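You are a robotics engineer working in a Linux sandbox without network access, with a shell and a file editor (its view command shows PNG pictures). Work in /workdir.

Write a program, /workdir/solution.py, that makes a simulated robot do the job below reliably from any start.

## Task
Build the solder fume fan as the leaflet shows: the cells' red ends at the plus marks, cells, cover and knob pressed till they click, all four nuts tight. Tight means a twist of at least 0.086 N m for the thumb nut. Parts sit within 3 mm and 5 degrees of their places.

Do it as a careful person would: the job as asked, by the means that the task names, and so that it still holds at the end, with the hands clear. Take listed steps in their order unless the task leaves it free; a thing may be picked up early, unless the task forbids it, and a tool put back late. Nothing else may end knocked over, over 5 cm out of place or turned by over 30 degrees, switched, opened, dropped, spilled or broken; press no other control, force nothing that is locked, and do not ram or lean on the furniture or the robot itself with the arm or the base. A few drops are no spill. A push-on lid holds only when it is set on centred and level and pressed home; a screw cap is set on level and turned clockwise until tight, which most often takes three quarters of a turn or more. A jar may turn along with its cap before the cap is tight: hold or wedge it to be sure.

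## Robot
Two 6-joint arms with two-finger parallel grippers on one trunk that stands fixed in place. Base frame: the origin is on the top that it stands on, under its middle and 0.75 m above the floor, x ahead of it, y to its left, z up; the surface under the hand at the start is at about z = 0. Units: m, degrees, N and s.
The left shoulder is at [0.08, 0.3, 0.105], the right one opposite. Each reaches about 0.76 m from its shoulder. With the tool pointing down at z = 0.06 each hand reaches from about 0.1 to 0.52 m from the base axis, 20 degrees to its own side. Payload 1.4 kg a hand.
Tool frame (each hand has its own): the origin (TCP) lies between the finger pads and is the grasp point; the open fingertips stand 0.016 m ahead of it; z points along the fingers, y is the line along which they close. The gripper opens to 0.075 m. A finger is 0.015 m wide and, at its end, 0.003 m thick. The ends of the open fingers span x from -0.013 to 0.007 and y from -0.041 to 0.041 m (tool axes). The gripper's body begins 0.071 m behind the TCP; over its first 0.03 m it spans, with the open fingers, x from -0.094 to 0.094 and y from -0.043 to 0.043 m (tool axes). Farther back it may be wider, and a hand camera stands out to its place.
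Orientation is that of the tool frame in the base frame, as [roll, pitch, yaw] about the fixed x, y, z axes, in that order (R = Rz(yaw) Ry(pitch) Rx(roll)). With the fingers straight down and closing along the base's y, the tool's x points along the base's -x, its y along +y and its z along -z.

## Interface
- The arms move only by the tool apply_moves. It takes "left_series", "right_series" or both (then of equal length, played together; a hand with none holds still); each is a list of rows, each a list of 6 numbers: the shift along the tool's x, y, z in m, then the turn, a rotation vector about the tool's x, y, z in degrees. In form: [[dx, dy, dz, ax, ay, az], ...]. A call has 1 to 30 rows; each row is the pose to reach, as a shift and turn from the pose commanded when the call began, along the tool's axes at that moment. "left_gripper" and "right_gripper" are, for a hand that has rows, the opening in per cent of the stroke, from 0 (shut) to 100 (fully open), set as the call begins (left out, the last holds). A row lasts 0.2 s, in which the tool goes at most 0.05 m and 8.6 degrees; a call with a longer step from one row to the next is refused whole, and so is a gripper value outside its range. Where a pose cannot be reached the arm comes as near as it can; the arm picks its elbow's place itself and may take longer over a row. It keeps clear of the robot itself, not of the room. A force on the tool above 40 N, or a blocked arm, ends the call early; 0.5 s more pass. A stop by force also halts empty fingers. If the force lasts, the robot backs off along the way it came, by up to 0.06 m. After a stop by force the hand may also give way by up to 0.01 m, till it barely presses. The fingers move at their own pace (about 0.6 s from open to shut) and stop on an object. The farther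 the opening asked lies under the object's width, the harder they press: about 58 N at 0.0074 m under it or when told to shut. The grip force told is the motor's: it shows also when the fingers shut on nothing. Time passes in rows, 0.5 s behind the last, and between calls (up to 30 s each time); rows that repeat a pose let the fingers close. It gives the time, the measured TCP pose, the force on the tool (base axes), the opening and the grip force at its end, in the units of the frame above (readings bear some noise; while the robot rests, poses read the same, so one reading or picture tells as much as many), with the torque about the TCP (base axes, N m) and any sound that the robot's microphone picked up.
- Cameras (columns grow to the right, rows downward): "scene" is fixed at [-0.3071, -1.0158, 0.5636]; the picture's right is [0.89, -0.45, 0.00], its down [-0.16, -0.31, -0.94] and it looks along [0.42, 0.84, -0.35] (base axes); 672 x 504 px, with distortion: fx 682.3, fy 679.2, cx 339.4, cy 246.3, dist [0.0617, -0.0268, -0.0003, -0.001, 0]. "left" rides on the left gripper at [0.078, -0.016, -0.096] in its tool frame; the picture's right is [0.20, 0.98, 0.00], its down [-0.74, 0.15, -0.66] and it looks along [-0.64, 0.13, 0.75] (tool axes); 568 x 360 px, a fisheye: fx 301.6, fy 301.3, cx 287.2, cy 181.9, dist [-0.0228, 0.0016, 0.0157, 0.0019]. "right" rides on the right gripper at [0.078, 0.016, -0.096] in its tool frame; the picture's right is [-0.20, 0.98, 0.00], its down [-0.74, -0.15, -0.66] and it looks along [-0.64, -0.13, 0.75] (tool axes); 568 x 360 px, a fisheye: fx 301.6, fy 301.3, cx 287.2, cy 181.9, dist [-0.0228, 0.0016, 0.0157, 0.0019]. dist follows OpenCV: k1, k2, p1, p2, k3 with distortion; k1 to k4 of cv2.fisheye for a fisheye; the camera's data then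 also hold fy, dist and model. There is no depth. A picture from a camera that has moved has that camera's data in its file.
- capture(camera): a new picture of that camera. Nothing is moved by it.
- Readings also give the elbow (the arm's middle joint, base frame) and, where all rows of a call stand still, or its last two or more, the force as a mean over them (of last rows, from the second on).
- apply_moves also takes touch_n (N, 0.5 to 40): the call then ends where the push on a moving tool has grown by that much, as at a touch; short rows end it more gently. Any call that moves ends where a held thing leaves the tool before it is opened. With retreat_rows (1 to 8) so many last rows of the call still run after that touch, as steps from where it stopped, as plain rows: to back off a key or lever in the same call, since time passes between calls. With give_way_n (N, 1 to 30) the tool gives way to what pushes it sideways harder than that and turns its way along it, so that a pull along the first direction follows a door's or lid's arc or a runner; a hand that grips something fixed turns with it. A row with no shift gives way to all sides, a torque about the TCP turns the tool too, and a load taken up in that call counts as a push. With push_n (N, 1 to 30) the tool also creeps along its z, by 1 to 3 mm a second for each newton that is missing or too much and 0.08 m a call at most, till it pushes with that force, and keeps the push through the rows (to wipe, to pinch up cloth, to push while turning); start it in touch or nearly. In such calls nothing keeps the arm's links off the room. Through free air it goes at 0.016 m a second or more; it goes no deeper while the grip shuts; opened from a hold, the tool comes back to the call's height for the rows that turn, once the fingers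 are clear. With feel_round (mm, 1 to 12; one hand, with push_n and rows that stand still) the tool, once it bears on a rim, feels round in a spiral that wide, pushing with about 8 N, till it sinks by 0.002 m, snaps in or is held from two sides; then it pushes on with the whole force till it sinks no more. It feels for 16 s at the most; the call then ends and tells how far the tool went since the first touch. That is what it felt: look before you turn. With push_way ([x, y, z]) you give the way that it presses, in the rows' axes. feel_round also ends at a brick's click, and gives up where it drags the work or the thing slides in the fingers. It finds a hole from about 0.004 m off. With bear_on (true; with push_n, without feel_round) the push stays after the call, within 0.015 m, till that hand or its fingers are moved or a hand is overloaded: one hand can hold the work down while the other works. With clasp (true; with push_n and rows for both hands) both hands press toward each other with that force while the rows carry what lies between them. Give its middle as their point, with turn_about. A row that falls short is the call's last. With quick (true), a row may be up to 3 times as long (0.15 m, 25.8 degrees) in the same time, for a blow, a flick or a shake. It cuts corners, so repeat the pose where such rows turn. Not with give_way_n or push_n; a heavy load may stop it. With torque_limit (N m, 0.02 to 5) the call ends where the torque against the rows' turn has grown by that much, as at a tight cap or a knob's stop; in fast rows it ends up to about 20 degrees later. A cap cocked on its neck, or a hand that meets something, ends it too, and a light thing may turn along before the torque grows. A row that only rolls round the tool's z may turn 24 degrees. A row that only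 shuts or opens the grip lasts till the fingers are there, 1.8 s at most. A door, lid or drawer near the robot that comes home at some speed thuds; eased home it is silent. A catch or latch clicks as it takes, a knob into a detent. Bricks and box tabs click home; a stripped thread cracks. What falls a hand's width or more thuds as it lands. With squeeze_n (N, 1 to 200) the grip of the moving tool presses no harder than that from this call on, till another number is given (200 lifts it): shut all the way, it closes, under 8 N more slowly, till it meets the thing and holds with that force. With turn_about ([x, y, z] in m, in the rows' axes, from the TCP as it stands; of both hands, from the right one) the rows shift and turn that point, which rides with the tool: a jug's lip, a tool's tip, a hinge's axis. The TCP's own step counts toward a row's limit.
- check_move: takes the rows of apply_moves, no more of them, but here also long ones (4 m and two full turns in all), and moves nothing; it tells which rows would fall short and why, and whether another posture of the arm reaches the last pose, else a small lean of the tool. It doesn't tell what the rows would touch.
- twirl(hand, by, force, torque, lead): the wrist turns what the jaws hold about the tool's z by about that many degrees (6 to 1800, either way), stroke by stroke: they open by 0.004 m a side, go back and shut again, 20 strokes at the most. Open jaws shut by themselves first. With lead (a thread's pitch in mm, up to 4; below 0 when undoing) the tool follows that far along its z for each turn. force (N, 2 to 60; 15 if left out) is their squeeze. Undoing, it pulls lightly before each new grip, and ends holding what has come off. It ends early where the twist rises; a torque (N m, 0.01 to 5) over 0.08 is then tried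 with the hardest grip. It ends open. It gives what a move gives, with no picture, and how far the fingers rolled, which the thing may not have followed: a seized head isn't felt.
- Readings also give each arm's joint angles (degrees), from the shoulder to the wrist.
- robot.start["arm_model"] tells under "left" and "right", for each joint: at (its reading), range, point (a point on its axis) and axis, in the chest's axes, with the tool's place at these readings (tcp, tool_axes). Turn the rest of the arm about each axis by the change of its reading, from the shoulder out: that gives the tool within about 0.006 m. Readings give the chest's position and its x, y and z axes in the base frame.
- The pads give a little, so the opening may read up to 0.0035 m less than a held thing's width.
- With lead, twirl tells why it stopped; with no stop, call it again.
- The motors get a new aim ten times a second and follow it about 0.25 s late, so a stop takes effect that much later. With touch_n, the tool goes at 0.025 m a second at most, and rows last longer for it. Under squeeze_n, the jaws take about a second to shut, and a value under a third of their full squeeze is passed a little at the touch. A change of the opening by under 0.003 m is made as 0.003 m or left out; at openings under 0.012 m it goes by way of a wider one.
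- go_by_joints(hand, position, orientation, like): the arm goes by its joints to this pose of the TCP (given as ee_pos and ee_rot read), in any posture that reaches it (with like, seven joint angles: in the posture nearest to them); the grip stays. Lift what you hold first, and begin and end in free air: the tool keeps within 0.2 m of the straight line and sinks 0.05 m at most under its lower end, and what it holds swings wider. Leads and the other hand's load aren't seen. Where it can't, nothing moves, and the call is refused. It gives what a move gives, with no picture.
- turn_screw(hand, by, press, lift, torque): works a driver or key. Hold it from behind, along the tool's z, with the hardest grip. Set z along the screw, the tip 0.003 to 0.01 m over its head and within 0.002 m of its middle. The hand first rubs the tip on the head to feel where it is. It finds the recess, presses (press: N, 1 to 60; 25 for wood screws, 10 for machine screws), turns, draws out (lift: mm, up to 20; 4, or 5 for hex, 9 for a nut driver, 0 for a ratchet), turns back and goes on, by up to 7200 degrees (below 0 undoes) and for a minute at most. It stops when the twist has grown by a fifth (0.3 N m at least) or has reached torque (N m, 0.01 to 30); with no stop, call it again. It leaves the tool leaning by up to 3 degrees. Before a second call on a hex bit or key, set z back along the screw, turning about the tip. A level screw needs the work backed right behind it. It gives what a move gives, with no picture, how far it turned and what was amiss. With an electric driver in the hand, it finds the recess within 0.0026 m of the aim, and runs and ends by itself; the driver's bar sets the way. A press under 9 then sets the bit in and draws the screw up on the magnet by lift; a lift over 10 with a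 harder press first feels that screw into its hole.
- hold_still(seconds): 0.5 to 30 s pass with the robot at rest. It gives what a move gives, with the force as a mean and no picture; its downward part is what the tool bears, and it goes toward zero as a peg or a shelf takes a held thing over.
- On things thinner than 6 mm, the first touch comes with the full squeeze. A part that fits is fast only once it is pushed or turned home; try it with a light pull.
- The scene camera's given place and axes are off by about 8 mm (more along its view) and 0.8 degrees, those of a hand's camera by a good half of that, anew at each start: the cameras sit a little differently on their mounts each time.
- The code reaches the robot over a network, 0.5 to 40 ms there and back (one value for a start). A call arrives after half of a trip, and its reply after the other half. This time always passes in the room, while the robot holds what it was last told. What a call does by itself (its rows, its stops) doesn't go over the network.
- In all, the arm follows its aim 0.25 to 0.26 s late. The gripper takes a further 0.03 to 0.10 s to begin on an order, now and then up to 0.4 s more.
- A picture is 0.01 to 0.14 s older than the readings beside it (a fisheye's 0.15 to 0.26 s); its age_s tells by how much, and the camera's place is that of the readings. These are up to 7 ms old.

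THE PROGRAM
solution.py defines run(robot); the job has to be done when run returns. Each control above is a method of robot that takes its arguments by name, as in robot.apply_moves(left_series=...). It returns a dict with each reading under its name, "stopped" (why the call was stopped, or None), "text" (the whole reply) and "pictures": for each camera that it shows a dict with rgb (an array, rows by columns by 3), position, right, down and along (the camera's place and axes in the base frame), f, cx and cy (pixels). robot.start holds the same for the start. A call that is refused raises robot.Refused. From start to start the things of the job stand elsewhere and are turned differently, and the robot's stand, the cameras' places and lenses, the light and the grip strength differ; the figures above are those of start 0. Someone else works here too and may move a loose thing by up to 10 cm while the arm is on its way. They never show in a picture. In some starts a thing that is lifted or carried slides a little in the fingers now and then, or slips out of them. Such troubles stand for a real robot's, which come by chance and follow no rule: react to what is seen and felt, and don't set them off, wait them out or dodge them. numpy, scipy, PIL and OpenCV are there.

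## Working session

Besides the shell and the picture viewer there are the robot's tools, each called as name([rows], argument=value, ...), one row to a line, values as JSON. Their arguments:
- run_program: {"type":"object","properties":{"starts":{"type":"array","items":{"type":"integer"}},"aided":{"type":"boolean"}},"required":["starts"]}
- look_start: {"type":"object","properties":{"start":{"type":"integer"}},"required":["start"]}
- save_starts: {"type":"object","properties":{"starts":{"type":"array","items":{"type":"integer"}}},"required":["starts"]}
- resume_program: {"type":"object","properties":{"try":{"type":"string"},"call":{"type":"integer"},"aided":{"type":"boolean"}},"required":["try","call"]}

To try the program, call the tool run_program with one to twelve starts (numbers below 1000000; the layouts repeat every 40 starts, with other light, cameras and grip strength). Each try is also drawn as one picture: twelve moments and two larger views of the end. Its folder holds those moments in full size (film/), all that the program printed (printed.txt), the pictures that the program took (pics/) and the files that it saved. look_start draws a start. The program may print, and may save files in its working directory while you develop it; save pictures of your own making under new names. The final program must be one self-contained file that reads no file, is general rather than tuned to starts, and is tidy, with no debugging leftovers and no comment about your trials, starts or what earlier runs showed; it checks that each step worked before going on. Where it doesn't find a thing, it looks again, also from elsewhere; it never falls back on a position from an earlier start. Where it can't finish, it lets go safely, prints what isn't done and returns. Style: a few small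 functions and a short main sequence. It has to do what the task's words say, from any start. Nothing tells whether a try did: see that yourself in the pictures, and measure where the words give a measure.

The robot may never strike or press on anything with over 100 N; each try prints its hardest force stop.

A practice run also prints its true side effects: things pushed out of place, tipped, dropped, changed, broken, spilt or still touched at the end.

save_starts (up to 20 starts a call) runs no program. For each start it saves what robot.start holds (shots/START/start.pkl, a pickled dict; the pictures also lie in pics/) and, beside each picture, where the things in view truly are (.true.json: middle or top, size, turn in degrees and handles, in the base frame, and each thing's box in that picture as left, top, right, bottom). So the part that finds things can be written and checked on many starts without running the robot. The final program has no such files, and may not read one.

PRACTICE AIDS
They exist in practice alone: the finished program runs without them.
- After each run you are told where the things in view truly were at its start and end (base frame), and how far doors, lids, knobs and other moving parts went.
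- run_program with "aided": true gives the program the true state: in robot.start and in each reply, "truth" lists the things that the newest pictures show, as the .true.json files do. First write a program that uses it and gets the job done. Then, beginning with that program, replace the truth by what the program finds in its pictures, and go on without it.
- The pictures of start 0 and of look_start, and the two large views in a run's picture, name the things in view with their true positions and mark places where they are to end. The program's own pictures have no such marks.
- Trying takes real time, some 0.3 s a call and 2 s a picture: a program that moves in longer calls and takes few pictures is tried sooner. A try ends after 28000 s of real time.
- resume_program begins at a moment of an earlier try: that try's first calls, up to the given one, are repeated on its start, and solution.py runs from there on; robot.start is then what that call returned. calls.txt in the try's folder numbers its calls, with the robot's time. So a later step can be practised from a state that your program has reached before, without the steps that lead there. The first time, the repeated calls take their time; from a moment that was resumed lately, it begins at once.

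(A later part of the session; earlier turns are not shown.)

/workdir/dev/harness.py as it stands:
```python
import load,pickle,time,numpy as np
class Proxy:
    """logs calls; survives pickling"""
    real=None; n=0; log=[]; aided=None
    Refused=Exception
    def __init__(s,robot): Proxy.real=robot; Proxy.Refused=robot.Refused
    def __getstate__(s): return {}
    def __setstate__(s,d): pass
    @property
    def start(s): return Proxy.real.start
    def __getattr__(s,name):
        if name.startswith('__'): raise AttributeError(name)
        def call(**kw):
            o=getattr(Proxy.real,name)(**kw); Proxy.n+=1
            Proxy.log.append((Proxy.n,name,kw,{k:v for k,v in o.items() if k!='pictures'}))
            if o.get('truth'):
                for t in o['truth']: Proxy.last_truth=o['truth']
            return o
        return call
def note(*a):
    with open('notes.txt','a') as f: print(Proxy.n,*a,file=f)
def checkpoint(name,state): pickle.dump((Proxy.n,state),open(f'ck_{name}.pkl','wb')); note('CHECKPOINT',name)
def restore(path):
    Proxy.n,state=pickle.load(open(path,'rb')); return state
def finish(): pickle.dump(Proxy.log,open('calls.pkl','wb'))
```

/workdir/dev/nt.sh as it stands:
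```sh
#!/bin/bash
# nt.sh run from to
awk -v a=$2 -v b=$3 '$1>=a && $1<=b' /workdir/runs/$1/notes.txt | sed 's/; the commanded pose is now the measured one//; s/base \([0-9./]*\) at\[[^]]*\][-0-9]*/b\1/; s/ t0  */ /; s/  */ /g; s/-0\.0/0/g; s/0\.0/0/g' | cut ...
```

run_program(starts=[1,4,6,7,8,9,10,11], aided=true)

```text
start 1: the program ran to its end; ended at 698 s after 499 calls; force stops 0; side effects: none; picture: runs/029_start1/film.png
truly, at the start (base frame, m): fume fan base middle [0.255, -0.033, 0.037], turned 0.0 degrees; rubber spacer middle [0.469, -0.137, 0.005], turned -125.0 degrees; rubber spacer middle [0.097, 0.002, 0.005], turned 139.0 degrees; rubber spacer middle [0.097, -0.047, 0.005], turned 54.0 degrees; rubber spacer middle [0.049, -0.109, 0.005], turned 71.0 degrees; square fan middle [0.474, 0.077, 0.013], turned -57.0 degrees; filter frame middle [0.457, -0.029, 0.006], turned 17.0 degrees; carbon filter middle [0.392, -0.165, 0.005], turned -65.0 degrees; fan guard middle [0.365, 0.073, 0.016], turned -90.0 degrees; round cell middle [0.346, 0.171, 0.014], turned -90.0 degrees; round cell middle [0.254, 0.142, 0.009], turned -87.0 degrees; thumb nut middle [0.142, 0.25, 0.006], turned 16.0 degrees; thumb nut middle [0.243, 0.2, 0.006], turned 173.0 degrees; thumb nut middle [0.134, 0.185, 0.006], turned 23.0 degrees; thumb nut middle [0.194, 0.08, 0.006], turned -44.0 degrees; cell cover middle [0.295, -0.164, 0.012], turned -75.0 degrees
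truly, at the end (base frame, m): fume fan base middle [0.255, -0.033, 0.037], turned 0.0 degrees; rubber spacer middle [0.322, -0.05, 0.021], turned 167.0 degrees; rubber spacer middle [0.272, 0.0, 0.021], turned 81.0 degrees; rubber spacer middle [0.322, 0.0, 0.021], turned 23.0 degrees; rubber spacer middle [0.272, -0.05, 0.021], turned 68.0 degrees; square fan middle [0.297, -0.026, 0.038], turned 0.0 degrees; filter frame middle [0.297, -0.026, 0.056], turned 90.0 degrees; carbon filter middle [0.297, -0.026, 0.057], turned 0.0 degrees; fan guard middle [0.365, 0.073, 0.016], turned -90.0 degrees; thumb nut middle [0.142, 0.25, 0.006], turned 16.0 degrees; thumb nut middle [0.243, 0.2, 0.006], turned 173.0 degrees; thumb nut middle [0.134, 0.185, 0.006], turned 23.0 degrees; thumb nut middle [0.194, 0.08, 0.006], turned -44.0 degrees; cell cover middle [0.215, -0.025, 0.028], turned -180.0 degrees; speed knob middle [0.259, -0.067, 0.026], turned 166.0 degrees; arcade stick case middle [0.277, 0.365, 0.042], turned -90.0 degrees
195 Setback: the spacer needs another grip.
210 Setback: the fingers did not get hold of the spacer.
222 Setback: the fingers did not get hold of the spacer.
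361 Setback: the filter is not on its seat.
376 Setback: the fingers did not get down round the filter.
388 Setback: the fingers did not get hold of the filter.
404 Setback: the fingers did not get down round the filter.
417 Setback: the fingers did not get hold of the filter.
433 Setback: the fingers did not get hold of the filter.
443 Setback: the fingers did not get hold of the filter.
453 Setback: the fingers did not get hold of the filter.
465 Setback: the fingers did not get hold of the filter.
475 Setback: the fingers did not get hold of the filter.
487 Setback: the fingers did not get hold of the filter.
497 Setback: the fingers did not get hold of the filter.
497 Giving up: the filter could not be fitted.
499 Not done: filter, guard, nut, nut, nut, nut.

start 4: the program ran to its end; ended at 1344 s after 724 calls; force stops 0; side effects: none; picture: runs/029_start4/film.png
truly, at the start (base frame, m): fume fan base middle [0.252, 0.0, 0.037], turned -90.0 degrees; rubber spacer middle [0.151, -0.013, 0.005], turned 155.0 degrees; rubber spacer middle [0.174, 0.041, 0.005], turned 168.0 degrees; rubber spacer middle [0.149, -0.101, 0.005], turned 40.0 degrees; rubber spacer middle [0.196, -0.114, 0.005], turned 98.0 degrees; square fan middle [0.458, 0.088, 0.013], turned -81.0 degrees; filter frame middle [0.461, -0.004, 0.006], turned -83.0 degrees; carbon filter middle [0.459, -0.141, 0.005], turned -19.0 degrees; fan guard middle [0.372, 0.044, 0.016], turned -85.0 degrees; round cell middle [0.345, 0.14, 0.014], turned -85.0 degrees; round cell middle [0.383, 0.144, 0.014], turned 95.0 degrees; thumb nut middle [0.126, 0.028, 0.006], turned -103.0 degrees; thumb nut middle [0.146, 0.103, 0.006], turned -82.0 degrees; thumb nut middle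 [0.179, 0.159, 0.006], turned -65.0 degrees; thumb nut middle [0.243, 0.149, 0.006], turned -73.0 degrees; cell cover middle [0.365, -0.17, 0.012], turned -109.0 degrees
truly, at the end (base frame, m): fume fan base middle [0.251, -0.003, 0.037], turned -90.0 degrees; rubber spacer middle [0.284, -0.07, 0.02], turned 114.0 degrees; rubber spacer middle [0.234, -0.019, 0.02], turned -136.0 degrees; rubber spacer middle [0.234, -0.069, 0.02], turned 88.0 degrees; square fan middle [0.259, -0.045, 0.037], turned 179.0 degrees; filter frame middle [0.259, -0.045, 0.056], turned -1.0 degrees; carbon filter middle [0.258, -0.044, 0.057], turned -1.0 degrees; fan guard middle [0.259, -0.044, 0.064], turned -90.0 degrees; thumb nut middle [0.283, -0.07, 0.073], turned -165.0 degrees; thumb nut middle [0.233, -0.07, 0.073], turned -136.0 degrees; thumb nut middle [0.284, -0.02, 0.073], turned -66.0 degrees; thumb nut middle [0.234, -0.02, 0.073], turned -140.0 degrees; cell cover middle [0.259, 0.037, 0.028], turned -90.0 degrees; speed knob middle [0.217, -0.006, 0.026], turned -135.0 degrees; arcade stick case middle [0.277, 0.365, 0.042], turned -90.0 degrees; green t-shirt middle [0.326, -0.345, 0.024], its own corners (two of the hem, then the upper outer ends) [[0.319, -0.315, 0.001], [0.307, -0.337, 0.001], [0.35, -0.394, 0.001], [0.246, -0.328, 0.007]], the middle of its top edge [0.387, -0.344, 0.01], 23% lying open
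353 Setback: the filter did not go in.
724 The fume fan is built.

start 6: the program ran to its end; ended at 706 s after 486 calls; force stops 0; side effects: none; picture: runs/029_start6/film.png
truly, at the start (base frame, m): fume fan base middle [0.267, 0.004, 0.037], turned -90.0 degrees; rubber spacer middle [0.11, 0.067, 0.005], turned -142.0 degrees; rubber spacer middle [0.4, -0.005, 0.005], turned 88.0 degrees; rubber spacer middle [0.057, -0.079, 0.005], turned -17.0 degrees; rubber spacer middle [0.362, -0.106, 0.005], turned -11.0 degrees; square fan middle [0.472, 0.072, 0.013], turned -67.0 degrees; filter frame middle [0.144, -0.012, 0.006], turned 11.0 degrees; carbon filter middle [0.362, -0.187, 0.005], turned 167.0 degrees; fan guard middle [0.365, 0.073, 0.016], turned -90.0 degrees; round cell middle [0.346, 0.171, 0.014], turned -90.0 degrees; round cell middle [0.384, 0.171, 0.014], turned 90.0 degrees; thumb nut middle [0.061, 0.107, 0.006], turned -40.0 degrees; thumb nut middle [0.178, 0.118, 0.006], turned 103.0 degrees; thumb nut middle [0.174, 0.159, 0.006], turned 16.0 degrees; thumb nut middle [0.295, 0.118, 0.006], turned -79.0 degrees; cell cover middle [0.423, -0.079, 0.012], turned 79.0 degrees
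truly, at the end (base frame, m): fume fan base middle [0.267, 0.004, 0.037], turned -90.0 degrees; rubber spacer middle [0.3, -0.013, 0.021], turned -157.0 degrees; rubber spacer middle [0.25, -0.062, 0.021], turned 79.0 degrees; rubber spacer middle [0.251, -0.012, 0.021], turned 69.0 degrees; rubber spacer middle [0.3, -0.062, 0.021], turned -49.0 degrees; square fan middle [0.275, -0.037, 0.038], turned -91.0 degrees; filter frame middle [0.276, -0.038, 0.056], turned 0.0 degrees; carbon filter middle [0.276, -0.038, 0.057], turned 180.0 degrees; fan guard middle [0.365, 0.073, 0.016], turned -90.0 degrees; thumb nut middle [0.061, 0.107, 0.006], turned -40.0 degrees; thumb nut middle [0.178, 0.118, 0.006], turned 103.0 degrees; thumb nut middle [0.174, 0.159, 0.006], turned 16.0 degrees; thumb nut middle [0.295, 0.118, 0.006], turned -79.0 degrees; cell cover middle [0.276, 0.044, 0.028], turned 90.0 degrees; speed knob middle [0.233, 0.001, 0.026], turned 77.0 degrees; arcade stick case middle [0.277, 0.365, 0.042], turned -90.0 degrees
218 Setback: the fingers did not get hold of the spacer.
336 Setback: the filter did not go in.
365 Setback: the filter is not on its seat.
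379 Setback: the fingers did not get hold of the filter.
391 Setback: the fingers did not get hold of the filter.
407 Setback: the fingers did not get down round the filter.
420 Setback: the fingers did not get hold of the filter.
432 Setback: the fingers did not get hold of the filter.
444 Setback: the fingers did not get hold of the filter.
456 Setback: the fingers did not get hold of the filter.
464 Setback: the fingers did not get hold of the filter.
476 Setback: the fingers did not get hold of the filter.
484 Setback: the fingers did not get hold of the filter.
484 Giving up: the filter could not be fitted.
486 Not done: filter, guard, nut, nut, nut, nut.

start 7: the program ran to its end; ended at 2229 s after 1243 calls; force stops 0; side effects: ff nut2 is still touched; picture: runs/029_start7/film.png
truly, at the start (base frame, m): fume fan base middle [0.216, -0.004, 0.037], turned -138.0 degrees; rubber spacer middle [0.101, -0.141, 0.005], turned -22.0 degrees; rubber spacer middle [0.249, -0.232, 0.005], turned -104.0 degrees; rubber spacer middle [0.425, 0.022, 0.005], turned -165.0 degrees; rubber spacer middle [0.139, -0.201, 0.005], turned 80.0 degrees; square fan middle [0.465, 0.128, 0.013], turned -80.0 degrees; filter frame middle [0.404, -0.047, 0.006], turned -102.0 degrees; carbon filter middle [0.191, -0.186, 0.005], turned -58.0 degrees; fan guard middle [0.365, 0.073, 0.016], turned -90.0 degrees; round cell middle [0.346, 0.171, 0.014], turned -90.0 degrees; round cell middle [0.384, 0.171, 0.014], turned 90.0 degrees; thumb nut middle [0.061, 0.101, 0.006], turned 161.0 degrees; thumb nut middle [0.22, 0.154, 0.006], turned -93.0 degrees; thumb nut middle [0.249, 0.195, 0.006], turned -68.0 degrees; thumb nut middle [0.3, 0.121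, 0.006], turned -59.0 degrees; cell cover middle [0.414, -0.168, 0.012], turned -56.0 degrees
truly, at the end (base frame, m): fume fan base middle [0.273, -0.057, 0.037], turned -174.0 degrees; rubber spacer middle [0.26, -0.092, 0.02], turned 170.0 degrees; rubber spacer middle [0.21, -0.097, 0.02], turned 76.0 degrees; square fan middle [0.232, -0.069, 0.037], turned -174.0 degrees; filter frame middle [0.232, -0.069, 0.056], turned -84.0 degrees; carbon filter middle [0.233, -0.07, 0.057], turned -174.0 degrees; fan guard middle [0.232, -0.07, 0.064], turned -84.0 degrees; thumb nut middle [0.209, -0.097, 0.073], turned 9.0 degrees; thumb nut middle [0.259, -0.092, 0.073], turned -177.0 degrees; thumb nut middle [0.253, 0.369, 0.143], turned -31.0 degrees; thumb nut middle [0.3, 0.121, 0.006], turned -59.0 degrees; cell cover middle [0.313, -0.061, 0.028], turned 6.0 degrees; speed knob middle [0.265, -0.024, 0.026], turned 157.0 degrees; arcade stick case middle [0.277, 0.365, 0.042], turned -90.0 degrees; green t-shirt middle [0.326, -0.345, 0.024], its own corners (two of the hem, then the upper outer ends) [[0.319, -0.315, 0.001], [0.307, -0.337, 0.001], [0.35, -0.394, 0.001], [0.246, -0.328, 0.007]], the middle of its top edge [0.387, -0.344, 0.01], 23% lying open; yellow arcade button middle [0.409, 0.361, 0.016], turned 95.0 degrees
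363 Setback: the filter did not go in.
412 Setback: the filter did not go in.
460 Setback: the filter did not go in.
510 Setback: the filter did not go in.
559 Setback: the filter did not go in.
753 Setback: a nut does not come tight.
810 Setback: a nut does not come tight.
846 Setback: the nut did not go in.
855 Setback: the nut is not where it should be.
962 Setback: the base is not where it should be.
1062 Setback: the base was not found.
1153 Setback: the base was not found.
1241 Giving up: the base was not found.
1243 Not done: nut, nut, nut.

start 8: the program ran to its end; ended at 684 s after 485 calls; force stops 0; side effects: none; picture: runs/029_start8/film.png
truly, at the start (base frame, m): fume fan base middle [0.166, -0.128, 0.037], turned 2.0 degrees; rubber spacer middle [0.278, -0.077, 0.005], turned -17.0 degrees; rubber spacer middle [0.421, -0.065, 0.005], turned 118.0 degrees; rubber spacer middle [0.086, 0.026, 0.005], turned -177.0 degrees; square fan middle [0.454, 0.019, 0.013], turned -89.0 degrees; filter frame middle [0.284, -0.014, 0.006], turned -106.0 degrees; carbon filter middle [0.466, -0.135, 0.005], turned -36.0 degrees; fan guard middle [0.373, 0.004, 0.016], turned -89.0 degrees; round cell middle [0.352, 0.101, 0.014], turned -89.0 degrees; round cell middle [0.39, 0.102, 0.014], turned 91.0 degrees; thumb nut middle [0.17, 0.181, 0.006], turned 4.0 degrees; thumb nut middle [0.201, 0.078, 0.006], turned 44.0 degrees; thumb nut middle [0.246, 0.135, 0.006], turned -66.0 degrees; thumb nut middle [0.176, -0.017, 0.006], turned -140.0 degrees; cell cover middle [0.323, -0.195, 0.012], turned -79.0 degrees; speed knob middle [0.218, 0.027, 0.008], turned 35.0 degrees
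truly, at the end (base frame, m): fume fan base middle [0.166, -0.128, 0.037], turned 2.0 degrees; rubber spacer middle [0.182, -0.095, 0.021], turned 0.0 degrees; rubber spacer middle [0.234, -0.142, 0.021], turned 93.0 degrees; rubber spacer middle [0.184, -0.144, 0.021], turned 160.0 degrees; rubber spacer middle [0.232, -0.093, 0.021], turned -22.0 degrees; square fan middle [0.208, -0.118, 0.038], turned -87.0 degrees; filter frame middle [0.208, -0.119, 0.056], turned -178.0 degrees; carbon filter middle [0.208, -0.118, 0.057], turned -88.0 degrees; fan guard middle [0.373, 0.004, 0.016], turned -88.0 degrees; round cell middle [0.125, -0.107, 0.027], turned 2.0 degrees; round cell middle [0.127, -0.137, 0.027], turned 2.0 degrees; thumb nut middle [0.17, 0.181, 0.006], turned 4.0 degrees; thumb nut middle [0.201, 0.078, 0.006], turned 44.0 degrees; thumb nut middle [0.246, 0.135, 0.006], turned -66.0 degrees; thumb nut middle [0.176, -0.017, 0.006], turned -140.0 degrees; cell cover middle [0.126, -0.122, 0.028], turned -177.0 degrees
334 Setback: the filter did not go in.
362 Setback: the filter is not on its seat.
377 Setback: the fingers did not get down round the filter.
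389 Setback: the fingers did not get hold of the filter.
399 Setback: the fingers did not get hold of the filter.
411 Setback: the fingers did not get hold of the filter.
421 Setback: the fingers did not get hold of the filter.
429 Setback: the fingers did not get hold of the filter.
441 Setback: the fingers did not get hold of the filter.
453 Setback: the fingers did not get hold of the filter.
469 Setback: the fingers did not get hold of the filter.
483 Setback: the fingers did not get hold of the filter.
483 Giving up: the filter could not be fitted.
485 Not done: filter, guard, nut, nut, nut, nut.

start 9: the program ran to its end; ended at 749 s after 520 calls; force stops 0; side effects: none; picture: runs/029_start9/film.png
truly, at the start (base frame, m): fume fan base middle [0.255, -0.037, 0.037], turned -85.0 degrees; rubber spacer middle [0.206, -0.171, 0.005], turned 145.0 degrees; rubber spacer middle [0.158, -0.044, 0.005], turned 51.0 degrees; rubber spacer middle [0.454, -0.151, 0.005], turned 163.0 degrees; rubber spacer middle [0.26, 0.14, 0.005], turned -135.0 degrees; square fan middle [0.451, 0.089, 0.013], turned -93.0 degrees; filter frame middle [0.469, -0.04, 0.006], turned -14.0 degrees; carbon filter middle [0.074, 0.085, 0.005], turned 104.0 degrees; fan guard middle [0.365, 0.073, 0.016], turned -90.0 degrees; round cell middle [0.346, 0.171, 0.014], turned -90.0 degrees; round cell middle [0.384, 0.171, 0.014], turned 90.0 degrees; thumb nut middle [0.189, 0.21, 0.006], turned -106.0 degrees; thumb nut middle [0.28, 0.077, 0.006], turned -79.0 degrees; thumb nut middle [0.219, 0.127, 0.006], turned 32.0 degrees; thumb nut middle [0.35, 0.002, 0.006], turned -104.0 degrees; cell cover middle [0.379, -0.166, 0.012], turned -102.0 degrees
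truly, at the end (base frame, m): fume fan base middle [0.255, -0.037, 0.037], turned -85.0 degrees; rubber spacer middle [0.29, -0.051, 0.021], turned 131.0 degrees; rubber spacer middle [0.294, -0.1, 0.021], turned -2.0 degrees; rubber spacer middle [0.244, -0.104, 0.021], turned 91.0 degrees; rubber spacer middle [0.24, -0.055, 0.021], turned -108.0 degrees; square fan middle [0.267, -0.077, 0.038], turned -175.0 degrees; filter frame middle [0.267, -0.078, 0.056], turned -85.0 degrees; carbon filter middle [0.267, -0.078, 0.057], turned 5.0 degrees; fan guard middle [0.365, 0.073, 0.016], turned -90.0 degrees; thumb nut middle [0.189, 0.21, 0.006], turned -106.0 degrees; thumb nut middle [0.28, 0.077, 0.006], turned -79.0 degrees; thumb nut middle [0.219, 0.127, 0.006], turned 32.0 degrees; thumb nut middle [0.35, 0.002, 0.006], turned -104.0 degrees; cell cover middle [0.26, 0.004, 0.028], turned -85.0 degrees; speed knob middle [0.222, -0.044, 0.026], turned 139.0 degrees; arcade stick case middle [0.277, 0.365, 0.042], turned -90.0 degrees
174 Setback: the spacer is not where it should be.
197 Setback: the fingers did not get down round the spacer.
366 Setback: the filter did not go in.
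394 Setback: the filter is not on its seat.
409 Setback: the fingers did not get down round the filter.
422 Setback: the fingers did not get hold of the filter.
434 Setback: the fingers did not get hold of the filter.
446 Setback: the fingers did not get hold of the filter.
462 Setback: the fingers did not get hold of the filter.
472 Setback: the fingers did not get hold of the filter.
484 Setback: the fingers did not get hold of the filter.
494 Setback: the fingers did not get hold of the filter.
506 Setback: the fingers did not get hold of the filter.
518 Setback: the fingers did not get hold of the filter.
518 Giving up: the filter could not be fitted.
520 Not done: filter, guard, nut, nut, nut, nut.

start 10: the program ran to its end; ended at 1436 s after 773 calls; force stops 4, the hardest at 51 N; side effects: parcel leaflet was pushed out of place; picture: runs/029_start10/film.png
truly, at the start (base frame, m): fume fan base middle [0.204, 0.078, 0.037], turned -90.0 degrees; rubber spacer middle [0.101, 0.101, 0.005], turned 127.0 degrees; rubber spacer middle [0.2, -0.119, 0.005], turned 35.0 degrees; rubber spacer middle [0.252, -0.102, 0.005], turned -139.0 degrees; rubber spacer middle [0.085, 0.148, 0.005], turned -32.0 degrees; square fan middle [0.422, 0.171, 0.013], turned -95.0 degrees; filter frame middle [0.42, 0.067, 0.006], turned -25.0 degrees; carbon filter middle [0.003, 0.164, 0.005], turned 78.0 degrees; fan guard middle [0.325, 0.132, 0.016], turned -93.0 degrees; round cell middle [0.31, 0.23, 0.014], turned -93.0 degrees; round cell middle [0.348, 0.229, 0.014], turned 87.0 degrees; thumb nut middle [0.052, 0.176, 0.006], turned 179.0 degrees; thumb nut middle [0.104, 0.19, 0.006], turned -81.0 degrees; thumb nut middle [0.172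, 0.197, 0.006], turned -111.0 degrees; thumb nut middle [0.228, 0.25, 0.006], turned -72.0 degrees; cell cover middle [0.351, -0.089, 0.012], turned -68.0 degrees
truly, at the end (base frame, m): fume fan base middle [0.206, 0.077, 0.037], turned -91.0 degrees; rubber spacer middle [0.187, 0.01, 0.021], turned -101.0 degrees; square fan middle [0.213, 0.034, 0.037], turned -91.0 degrees; filter frame middle [0.213, 0.035, 0.056], turned -91.0 degrees; carbon filter middle [0.212, 0.035, 0.057], turned 179.0 degrees; fan guard middle [0.213, 0.035, 0.064], turned -91.0 degrees; thumb nut middle [0.289, 0.048, 0.006], turned 164.0 degrees; thumb nut middle [0.104, 0.19, 0.006], turned -82.0 degrees; thumb nut middle [0.238, 0.059, 0.073], turned 155.0 degrees; thumb nut middle [0.238, 0.009, 0.073], turned 178.0 degrees; cell cover middle [0.214, 0.116, 0.028], turned -91.0 degrees; speed knob middle [0.172, 0.073, 0.026], turned 151.0 degrees; red arcade button middle [0.359, 0.345, 0.016], turned 58.0 degrees; blue arcade button middle [0.359, 0.403, 0.016], turned -90.0 degrees; arcade stick case middle [0.227, 0.465, 0.042], turned -90.0 degrees; green t-shirt middle [0.276, -0.245, 0.024], its own corners (two of the hem, then the upper outer ends) [[0.269, -0.215, 0.001], [0.257, -0.237, 0.001], [0.3, -0.294, 0.001], [0.196, -0.228, 0.007]], the middle of its top edge [0.337, -0.244, 0.01], 23% lying open
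99 Setback: the base is not where it should be.
136 Setback: the knob is not where it should be.
210 Setback: no knob was found.
297 Setback: the spacer is not where it should be.
418 Setback: the left hand was stopped (stopped in row 5 (left hand): the arm was blocked; the commanded pose is now the measured one).
542 Setback: the fingers did not get down round the nut.
618 Setback: the left hand was stopped (stopped in row 4 (left hand): the force on the tool passed its limit at 44 N (the readings are from after the stop) (hand on the robot's body); the commanded pose is now the measured one).
626 Setback: the left hand was stopped (left hand out of reach, approached as far as the arm can).
630 Setback: the left hand was stopped (stopped in row 3 (left hand): the force on the tool passed its limit at 51 N (the readings are from after the stop) (hand on the robot's body); the commanded pose is now the measured one).
634 Setback: the nut is not where it should be.
644 Setback: the left hand was stopped (stopped in row 4 (left hand): the force on the tool passed its limit at 40 N (the readings are from after the stop) (hand on the robot's body); the commanded pose is now the measured one).
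647 Setback: the nut is not where it should be.
657 Setback: the left hand was stopped (left hand out of reach, approached as far as the arm can).
661 Setback: the left hand was stopped (stopped in row 4 (left hand): the force on the tool passed its limit at 41 N (the readings are from after the stop) (hand on the robot's body); the commanded pose is now the measured one).
680 Setback: the nut is not where it should be.
703 Setback: the nut is not where it should be.
716 Setback: the nut is not where it should be.
740 Setback: the nut is not where it should be.
765 Setback: the nut is not where it should be.
771 Giving up: the nut could not be fitted.
773 Not done: nut, nut.

start 11: the program ran to its end; ended at 845 s after 496 calls; force stops 0; side effects: none; picture: runs/029_start11/film.png
truly, at the start (base frame, m): fume fan base middle [0.229, -0.011, 0.037], turned 87.0 degrees; rubber spacer middle [0.18, -0.136, 0.005], turned -139.0 degrees; rubber spacer middle [0.104, -0.054, 0.005], turned 85.0 degrees; rubber spacer middle [0.13, -0.206, 0.005], turned 71.0 degrees; rubber spacer middle [0.23, -0.137, 0.005], turned -160.0 degrees; square fan middle [0.458, 0.01, 0.013], turned -61.0 degrees; filter frame middle [0.463, -0.123, 0.006], turned 115.0 degrees; carbon filter middle [0.104, 0.165, 0.005], turned 2.0 degrees; fan guard middle [0.365, 0.073, 0.016], turned -90.0 degrees; round cell middle [0.307, 0.154, 0.009], turned 90.0 degrees; round cell middle [0.403, 0.182, 0.013], turned 7.0 degrees; thumb nut middle [0.231, 0.166, 0.006], turned 93.0 degrees; thumb nut middle [0.115, 0.019, 0.006], turned -73.0 degrees; thumb nut middle [0.234, 0.097, 0.006], turned -95.0 degrees; thumb nut middle [0.27, 0.142, 0.006], turned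 -80.0 degrees; cell cover middle [0.376, -0.115, 0.012], turned -85.0 degrees
truly, at the end (base frame, m): fume fan base middle [0.229, -0.011, 0.037], turned 87.0 degrees; rubber spacer middle [0.249, 0.055, 0.021], turned -103.0 degrees; rubber spacer middle [0.199, 0.058, 0.021], turned 49.0 degrees; square fan middle [0.223, 0.031, 0.038], turned -3.0 degrees; filter frame middle [0.223, 0.032, 0.056], turned 177.0 degrees; carbon filter middle [0.104, 0.165, 0.005], turned 2.0 degrees; fan guard middle [0.365, 0.07, 0.016], turned -90.0 degrees; thumb nut middle [0.231, 0.166, 0.006], turned 93.0 degrees; thumb nut middle [0.115, 0.019, 0.006], turned -73.0 degrees; thumb nut middle [0.234, 0.097, 0.006], turned -95.0 degrees; thumb nut middle [0.27, 0.142, 0.006], turned -80.0 degrees; cell cover middle [0.219, -0.05, 0.028], turned -93.0 degrees; speed knob middle [0.263, -0.008, 0.026], turned -89.0 degrees; arcade stick case middle [0.277, 0.365, 0.042], turned -90.0 degrees; green t-shirt middle [0.326, -0.345, 0.024], its own corners (two of the hem, then the upper outer ends) [[0.319, -0.315, 0.001], [0.307, -0.337, 0.001], [0.35, -0.394, 0.001], [0.246, -0.328, 0.007]], the middle of its top edge [0.387, -0.344, 0.01], 23% lying open; yellow arcade button middle [0.409, 0.361, 0.016], turned 95.0 degrees
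77 Setback: the cell is not where it should be.
182 Setback: the spacer is not where it should be.
288 Setback: the spacer did not go in.
402 Setback: no way leads to a pose.
406 Setback: no way leads to a pose.
410 Setback: no way leads to a pose.
414 Setback: no way leads to a pose.
418 Setback: no way leads to a pose.
422 Setback: no way leads to a pose.
426 Setback: no way leads to a pose.
430 Setback: no way leads to a pose.
434 Setback: no way leads to a pose.
438 Setback: no way leads to a pose.
442 Setback: no way leads to a pose.
446 Setback: no way leads to a pose.
450 Setback: no way leads to a pose.
454 Setback: no way leads to a pose.
458 Setback: no way leads to a pose.
462 Setback: no way leads to a pose.
466 Setback: no way leads to a pose.
470 Setback: no way leads to a pose.
474 Setback: no way leads to a pose.
478 Setback: no way leads to a pose.
482 Setback: no way leads to a pose.
486 Setback: no way leads to a pose.
490 Setback: no way leads to a pose.
494 Setback: no way leads to a pose.
494 Giving up: the filter could not be fitted.
496 Not done: filter, guard, nut, nut, nut, nut.
```

```bash
cd /workdir; (python dev/rp.py 029_start1 029_start4 029_start6 029_start7 029_start8 029_start9 029_start10 029_start11 > tmp/rp.log 2>&1 &) ; dev/nt.sh 029_start1 335 362 150; echo; dev/nt.sh 029_start6 300 365 150
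```

```text
336 finish r f0.96 b0.85/71 frame 0.83/204 on[42.5 7.7 50.2] y90 t0.3 
336 STEP 10 filter cpu 80 rss 297
336 choose right at[ 395.6 -163.1 -0.2]25 lean 10 head 25 ideal 1.0
339 approach r f0.99 filter 0.98/62 at[ 395.3 -163. -0.2]25 
341 approach r f1.00 filter 0.98/63 at[ 395.3 -162.9 -0.2]25 
343 approach r f0.93 filter 0.88/63 at[ 395.4 -162.4 -0.2]25 
344 t536 grip 36.0 -> 38.1 21N
346 pick r f0.90 filter 0.95/48 in[-0.2 0 0|0 0.6 0] 
349 enter r f0.84 filter 0.73/48 in[0.1 0 -0.2|0 0.4 -0.1] b0.89/49 
351 enter r f0.81 filter 0.70/48 in[0.2 0 -0.3|0 0.3 -0.2] b0.85/64 
353 enter r f0.83 filter 0.70/48 in[0.2 0.1 -0.3|0 0.2 -0.2] b0.85/60 lastmiss[0.3 0.7 0|0 0 -0.1]
354 t550 move 3.0 h 7.5 [0.7, 1.3, 3.0] gap 38.1
356 enter r f0.82 filter 0.69/48 in[0.3 0.1 -0.4|0 0.3 -0.3] b0.82/62 lastmiss[0.5 -0.4 0|0 0 0]
357 t555 move 3.0 h 7.4 [0.9, 1.3, 3.4] gap 38.1
358 t556 move 6.0 h 7.6 [0, 0.1, 1.0] gap 38.1
359 t558 grip 44.0 -> 43.9 0N
361 finish r f0.91 b0.86/56 filter 0.97/44 on[41.9 7. 55. ] y90 t0.9 
361 !! Setback: the filter is not on its seat. @try_step
361 choose right on[41.9 7. 55. ] y90 t0.9 lean 10 head 90 ideal 1.0

301 approach r f0.78 filter 0.91/64 at[ 359.7 -187.5 -0. ]77 lastmiss[-2.1 0.1 0.3|0 0 0.1]
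302 t478 grip 36.0 -> 38.2 20N
304 pick r f0.90 filter 0.95/46 in[0.2 0 -0.4|0 0.7 0.1] 
307 enter r f0.78 filter 0.66/44 in[0.5 0 -0.5|0.1 -0.1 0.1] b0.85/113 
309 enter r f0.71 filter 0.58/43 in[0.6 0 -0.6|0.1 -0.6 0] b0.84/134 
311 enter r f0.68 filter 0.56/43 in[0.7 0 -0.6|0 -0.8 0] b0.84/133 lastmiss[-1.0 0.5 0|0 0 0.1]
312 t493 move 3.0 h 9.2 [2.5, 2.9, 5.4] gap 38.2
314 enter r f0.71 filter 0.58/43 in[0.7 0 -0.7|0 -0.8 0] b0.83/131 lastmiss[-0.6 0 0|0 0 0]
315 t498 move 3.0 h 9.2 [2.6, 1.6, 5.4] gap 38.2
317 enter r f0.70 filter 0.67/43 in[0.8 0.1 -0.8|0 -0.9 -0.1] b0.84/125 lastmiss[0.2 -0.4 0|0 0 -0.1]
318 t503 move 3.0 h 9.7 [1.7, 1.9, 6.4] gap 38.2
320 enter r f0.69 filter 0.64/48 in[1.0 0.2 -1.0|0 -0.9 -0.1] b0.83/136 lastmiss[0.1 -0.5 0|0 0 -0.2]
321 t508 move 3.0 h 9.5 [2.0, 0.9, 5.3] gap 38.2
323 enter r f0.70 filter 0.65/49 in[1.1 0.3 -1.1|-0.1 -0.9 -0.2] b0.83/132 lastmiss[0.7 0.5 0|0 0 0.1]
324 t512 move 3.0 h 9.6 [1.2, 0.9, 4.6] gap 38.2
326 enter r f0.70 filter 0.69/47 in[1.1 0.3 -1.1|-0.1 -0.9 -0.2] b0.86/129 lastmiss[0.4 0 0|0 0 0.1]
327 t517 move 3.0 h 9.8 [1.5, 1.1, 5.5] gap 38.2
329 enter r f0.72 filter 0.66/52 in[1.2 0.4 -1.2|-0.1 -0.9 -0.3] b0.83/135 lastmiss[-0.1 -0.5 0|0 0 0.1]
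330 t522 move 3.0 h 9.5 [1.3, 2.3, 5.5] gap 38.2
332 enter r f0.69 filter 0.66/49 in[1.2 0.4 -1.2|-0.2 -0.9 -0.3] b0.83/131 lastmiss[0.4 0.4 0|0 0 -0.1]
333 t526 move 3.0 h 9.7 [-0.7, -0.3, 3.8] gap 38.2
335 enter r f0.71 filter 0.62/49 in[1.2 0.4 -1.3|-0.3 -1.0 -0.3] b0.83/132 lastmiss[0.1 -0.1 0|0 0 -0.2]
336 t531 move 3.0 h 9.7 [2.0, 2.8, 5.8] gap 38.2
336 t531 !! Setback: the filter did not go in. @try_step,mount,enter
336 t531 aside filter
339 put_aside r f0.89 filter 0.86/51 in[0.8 0.3 -1.4|-0.2 1.4 -0.3] 
341 t543 grip 44.0 -> 44.3 0N
342 t544 choose left at[ 262.9 -135. 0. ]90 lean 10 head -90 ideal 0.9
346 approach l f0.86 filter 0.87/62 at[ 262.9 -135.4 -0. ]90 
348 approach l f0.80 filter 0.91/63 at[ 262.6 -135.6 -0.1]90 
350 approach l f0.76 filter 0.78/60 at[ 262.6 -135.6 -0.1]89 
352 approach l f0.80 filter 0.85/63 at[ 261.7 -136.3 -0.1]89 lastmiss[-0.6 -0.8 2.0|0 0 -0.2]
353 t561 grip 36.0 -> 38.2 20N
355 pick l f0.67 filter 0.91/49 in[-0.4 0 0|0 1.3 0] 
358 enter l f0.74 filter 0.79/49 in[0.1 0 -0.4|0 0.6 0.2] b0.89/64 
360 enter l f0.71 filter 0.57/49 in[0.1 -0.1 -0.4|0 0.5 0.2] b0.86/70 
361 t571 move 3.0 h 6.6 [1.1, 0, 2.6] gap 38.2
362 t572 move 6.0 h 7.2 [-0.9, 1.4, -0.2] gap 38.2
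363 t574 grip 44.0 -> 43.9 0N
365 finish l f0.87 b0.91/83 filter 0.98/43 on[41.1 7.7 55.2] y-180 t1.0 
365 !! Setback: the filter is not on its seat. @try_step
365 choose left on[41.1 7.7 55.2] y-180 t1.0 lean 10 head -90 ideal 0.9
```

```bash
cd /workdir && dev/nt.sh 029_start4 395 730 150 | grep -v "grip 0 ->" | awk 'NR<70'; python - <<'E'
import json,glob
for t in json.load(open('/workdir/shots/0/pics/000_scene.true.json'))['things']:
    if t['name'] in('carbon filter','filter frame','thumb nut','rubber spacer'): print(t)
E
```

```text
397 enter l f0.95 guard 0.78/357 in[-0.3 0 -0.3|-0.1 0.1 0.1] b0.81/66 
399 enter l f0.93 guard 0.81/360 in[-0.2 0 -0.3|-0.2 0.1 0.1] b0.86/58 
401 enter l f0.94 guard 0.81/360 in[-0.2 0 -0.3|-0.2 0.1 0.1] b0.89/56 lastmiss[1.4 0.1 0|0 0 0.2]
403 enter l f0.96 guard 0.81/360 in[-0.2 0 -0.3|-0.2 0.1 0.1] b0.86/57 lastmiss[1.0 -0.2 0|0 0 0.1]
404 t629 move 4.0 h 4.6 [0.7, -1.2, 0.6] gap 58.7
405 t631 move -4.0 h 1.2 [2.7, -4.1, 4.3] gap 58.7
406 t632 move -0.8 h 1.3 [0.9, -2.2, 1.5] gap 58.7
407 t634 grip 65.0 -> 64.8 0N
409 finish l f0.98 b0.86/80 guard 0.84/343 on[42.1 7.8 61.8] y90 t0.3 
409 STEP 12 nut cpu 81 rss 300
409 choose right at[129.6 26. 0. ]-1 lean 0 head 74 ideal 0.5
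413 approach r f0.78 nut 0.83/48 at[129.4 26.2 0. ]-1 
415 approach r f0.77 nut 0.80/49 at[129.6 26.1 0. ]-1 
417 approach r f0.65 nut 0.67/49 at[129.5 26.1 0. ]-1 
420 pick r f0.93 nut 0.63/36 in[-0.1 -0.1 0.3|0 -0.3 0] 
423 enter r f0.95 nut 0.57/34 in[-0.4 -0.2 0.6|0 -0.9 0] b00/0 
425 enter r f0.93 nut 0.60/36 in[-0.6 -0.2 0.9|0 -1.2 0] b0.84/126 
426 t666 move -1.4 h 2.6 [0.6, 2.2, 2.1] gap 16.0
427 t670 stroke angle -125 turned 125 h 2.73 False None [0.1, -0.18, 01]
428 t671 grip 21.9 -> 21.9 0N
430 finish r f0.96 b0.81/49 nut 0.77/49 on[67.4 32.6 71.1] y60 t0.2 
434 tighten r f0.89 nut 0.72/47 on[67.3 32.7 70.8] y60 t0.3 b0.69/191 
436 tighten r f0.89 nut 0.69/49 on[67.3 32.8 70.9] y60 t0.8 b0.63/188 
438 t693 stroke angle -80 turned 240 h 3.51 False None [06, 08, 03]
440 tighten r f0.92 nut 0.65/49 on[67.4 33. 70.7] y60 t0.8 b0.62/185 
442 t706 stroke angle -80 turned 480 h 3.26 False None [0.1, -0.2, 01]
444 tighten r f0.89 nut 0.68/49 on[67.4 33.2 70.3] y60 t0.9 b0.61/185 
446 t718 stroke angle -80 turned 720 h 2.92 False None [03, 08, 05]
448 tighten r f0.89 nut 0.63/49 on[67.5 33.4 70.5] y60 t1.2 b0.66/185 
450 t731 stroke angle -80 turned 960 h 3.09 False None [03, -0.19, 03]
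452 tighten r f0.89 nut 0.61/50 on[67.5 33.5 70.4] y60 t1.6 b00/0 
454 t744 stroke angle -80 turned 1200 h 3.02 False None [03, 04, 03]
456 tighten r f0.89 nut 0.60/49 on[67.4 33.4 70. ] y60 t2.0 b0.61/185 
458 t756 stroke angle -80 turned 1440 h 2.58 False None [08, 06, 02]
460 tighten r f0.88 nut 0.62/49 on[67.4 33.3 69.6] y60 t2.2 b0.61/185 
462 t768 stroke angle -80 turned 1680 h 2.17 False None [02, 0, 06]
464 tighten r f0.89 nut 0.63/50 on[67.4 33.3 69.1] y60 t2.5 b0.62/185 
466 t781 stroke angle -80 turned 1920 h 1.74 False None [02, 01, 05]
468 tighten r f0.91 nut 0.67/49 on[66.7 32.4 67. ] y60 t2.9 b00/0 
470 t795 heard None F [-2. -1.3 -0.6]
470 t795 stroke angle -2 turned 2082 h -0.36 True STOP [07, 04, 09]
471 t797 grip 28.9 -> 28.6 0N
472 t798 STEP 13 nut cpu 90 rss 300
472 t798 choose left at[182.9 158. -0.1]-2 lean 0 head -47 ideal 0.6
476 approach l f0.79 nut 0.66/46 at[182.8 157.9 -0.1]-2 
478 approach l f0.82 nut 0.64/48 at[182.7 158.3 -0.1]-2 
480 approach l f0.63 nut 0.64/49 at[182.7 158.4 -0.1]-2 
482 approach l f0.59 nut 0.54/49 at[182.4 158.1 -0.1]-2 lastmiss[-1.2 0.9 -0.5|0 0 0]
485 pick l f0.87 nut 0.66/35 in[-0.5 0.1 0.2|0 -0.1 0] 
488 enter l f0.98 nut 0.73/34 in[-1.1 0.2 0.8|0.1 1.0 0] b0.86/34 
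490 enter l f0.96 nut 0.66/33 in[-1.3 0.2 1.1|0.1 0.7 0] b0.84/33 
492 enter l f0.97 nut 0.65/33 in[-1.3 0.2 1.1|0.1 0.7 0] b0.85/34 lastmiss[0.7 -0.3 0|0 0 0]
493 t829 move -1.4 h 2.5 [1.7, -1.9, 1.5] gap 15.6
494 t834 stroke angle -155 turned 155 h 2.34 False None [0, 08, 01]
495 t836 grip 21.9 -> 21.6 0N
497 finish l f0.85 b00/0 nut 0.60/48 on[16.8 32.8 70.4] y120 t0.6 
501 tighten l f0.85 nut 0.82/47 on[16.8 32.9 70.3] y120 t0.4 b0.93/89 
503 tighten l f0.92 nut 0.73/48 on[16.8 32.9 70.3] y120 t0.4 b0.89/95 
505 t856 stroke angle -170 turned 235 h 2.94 False None [-0.11, 04, 06]
507 tighten l f0.90 nut 0.74/49 on[16.8 32.9 70. ] y120 t0.1 b0.92/87 
509 t868 stroke angle -170 turned 470 h 2.59 False None [04, 0, 01]
511 tighten l f0.90 nut 0.70/48 on[16.8 32.8 69.6] y120 t0.3 b0.89/91 
513 t879 stroke angle -170 turned 705 h 2.19 False None [0.19, 0.1, 02]
515 tighten l f0.88 nut 0.79/48 on[16.6 32.8 68.8] y120 t0.3 b0.90/92 
517 t890 stroke angle -170 turned 940 h 1.44 False None [-0.13, -0.11, 01]
519 tighten l f0.89 nut 0.75/48 on[16.5 32.9 68.4] y120 t0.6 b0.90/91 
521 t902 stroke angle -170 turned 1175 h 0.96 False None [09, 03, 01]
523 tighten l f0.88 nut 0.77/48 on[16.4 32.9 67.9] y120 t0.7 b0.89/93 
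525 t913 stroke angle -170 turned 1410 h 0.50 False None [07, 03, 01]
{'name': 'rubber spacer', 'centre': [0.224, 0.082, 0.005], 'size': [0.013, 0.013, 0.009], 'yaw': 175.0, 'tilt': 0, 'foot_top_z': [0.0, 0.009], 'box': [334, 299, 341, 306]}
{'name': 'rubber spacer', 'centre': [0.174, 0.088, 0.005], 'size': [0.013, 0.013, 0.009], 'yaw': 149.0, 'tilt': 0, 'foot_top_z': [0.0, 0.009], 'box': [309, 303, 316, 311]}
{'name': 'rubber spacer', 'centre': [0.181, 0.051, 0.005], 'size': [0.013, 0.013, 0.009], 'yaw': 111.0, 'tilt': 0, 'foot_top_z': [0.0, 0.009], 'box': [321, 310, 327, 317]}
{'name': 'rubber spacer', 'centre': [0.32, -0.083, 0.005], 'size': [0.013, 0.013, 0.009], 'yaw': 92.0, 'tilt': 0, 'foot_top_z': [0.0, 0.009], 'box': [421, 322, 429, 329]}
{'name': 'filter frame', 'centre': [0.471, -0.158, 0.006], 'size': [0.06, 0.06, 0.012], 'yaw': -156.0, 'tilt': 0, 'foot_top_z': [0.0, 0.012], 'box': [496, 312, 541, 338]}
{'name': 'carbon filter', 'centre': [0.042, -0.099, 0.005], 'size': [0.039, 0.039, 0.009], 'yaw': -76.0, 'tilt': 0, 'foot_top_z': [0.0, 0.01], 'box': [271, 356, 303, 377]}
{'name': 'thumb nut', 'centre': [0.135, 0.119, 0.006], 'size': [0.017, 0.017, 0.012], 'yaw': 124.0, 'tilt': 0, 'foot_top_z': [0.0, 0.012], 'box': [283, 300, 292, 308]}
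{'name': 'thumb nut', 'centre': [0.123, 0.021, 0.006], 'size': [0.017, 0.017, 0.012], 'yaw': -149.0, 'tilt': 0, 'foot_top_z': [0.0, 0.012], 'box': [298, 320, 307, 329]}
{'name': 'thumb nut', 'centre': [0.195, 0.136, 0.006], 'size': [0.017, 0.017, 0.012], 'yaw': -33.0, 'tilt': 0, 'foot_top_z': [0.0, 0.012], 'box': [308, 291, 317, 299]}
{'name': 'thumb nut', 'centre': [0.273, 0.154, 0.006], 'size': [0.017, 0.017, 0.012], 'yaw': 137.0, 'tilt': 0, 'foot_top_z': [0.0, 0.012], 'box': [339, 280, 348, 289]}
```

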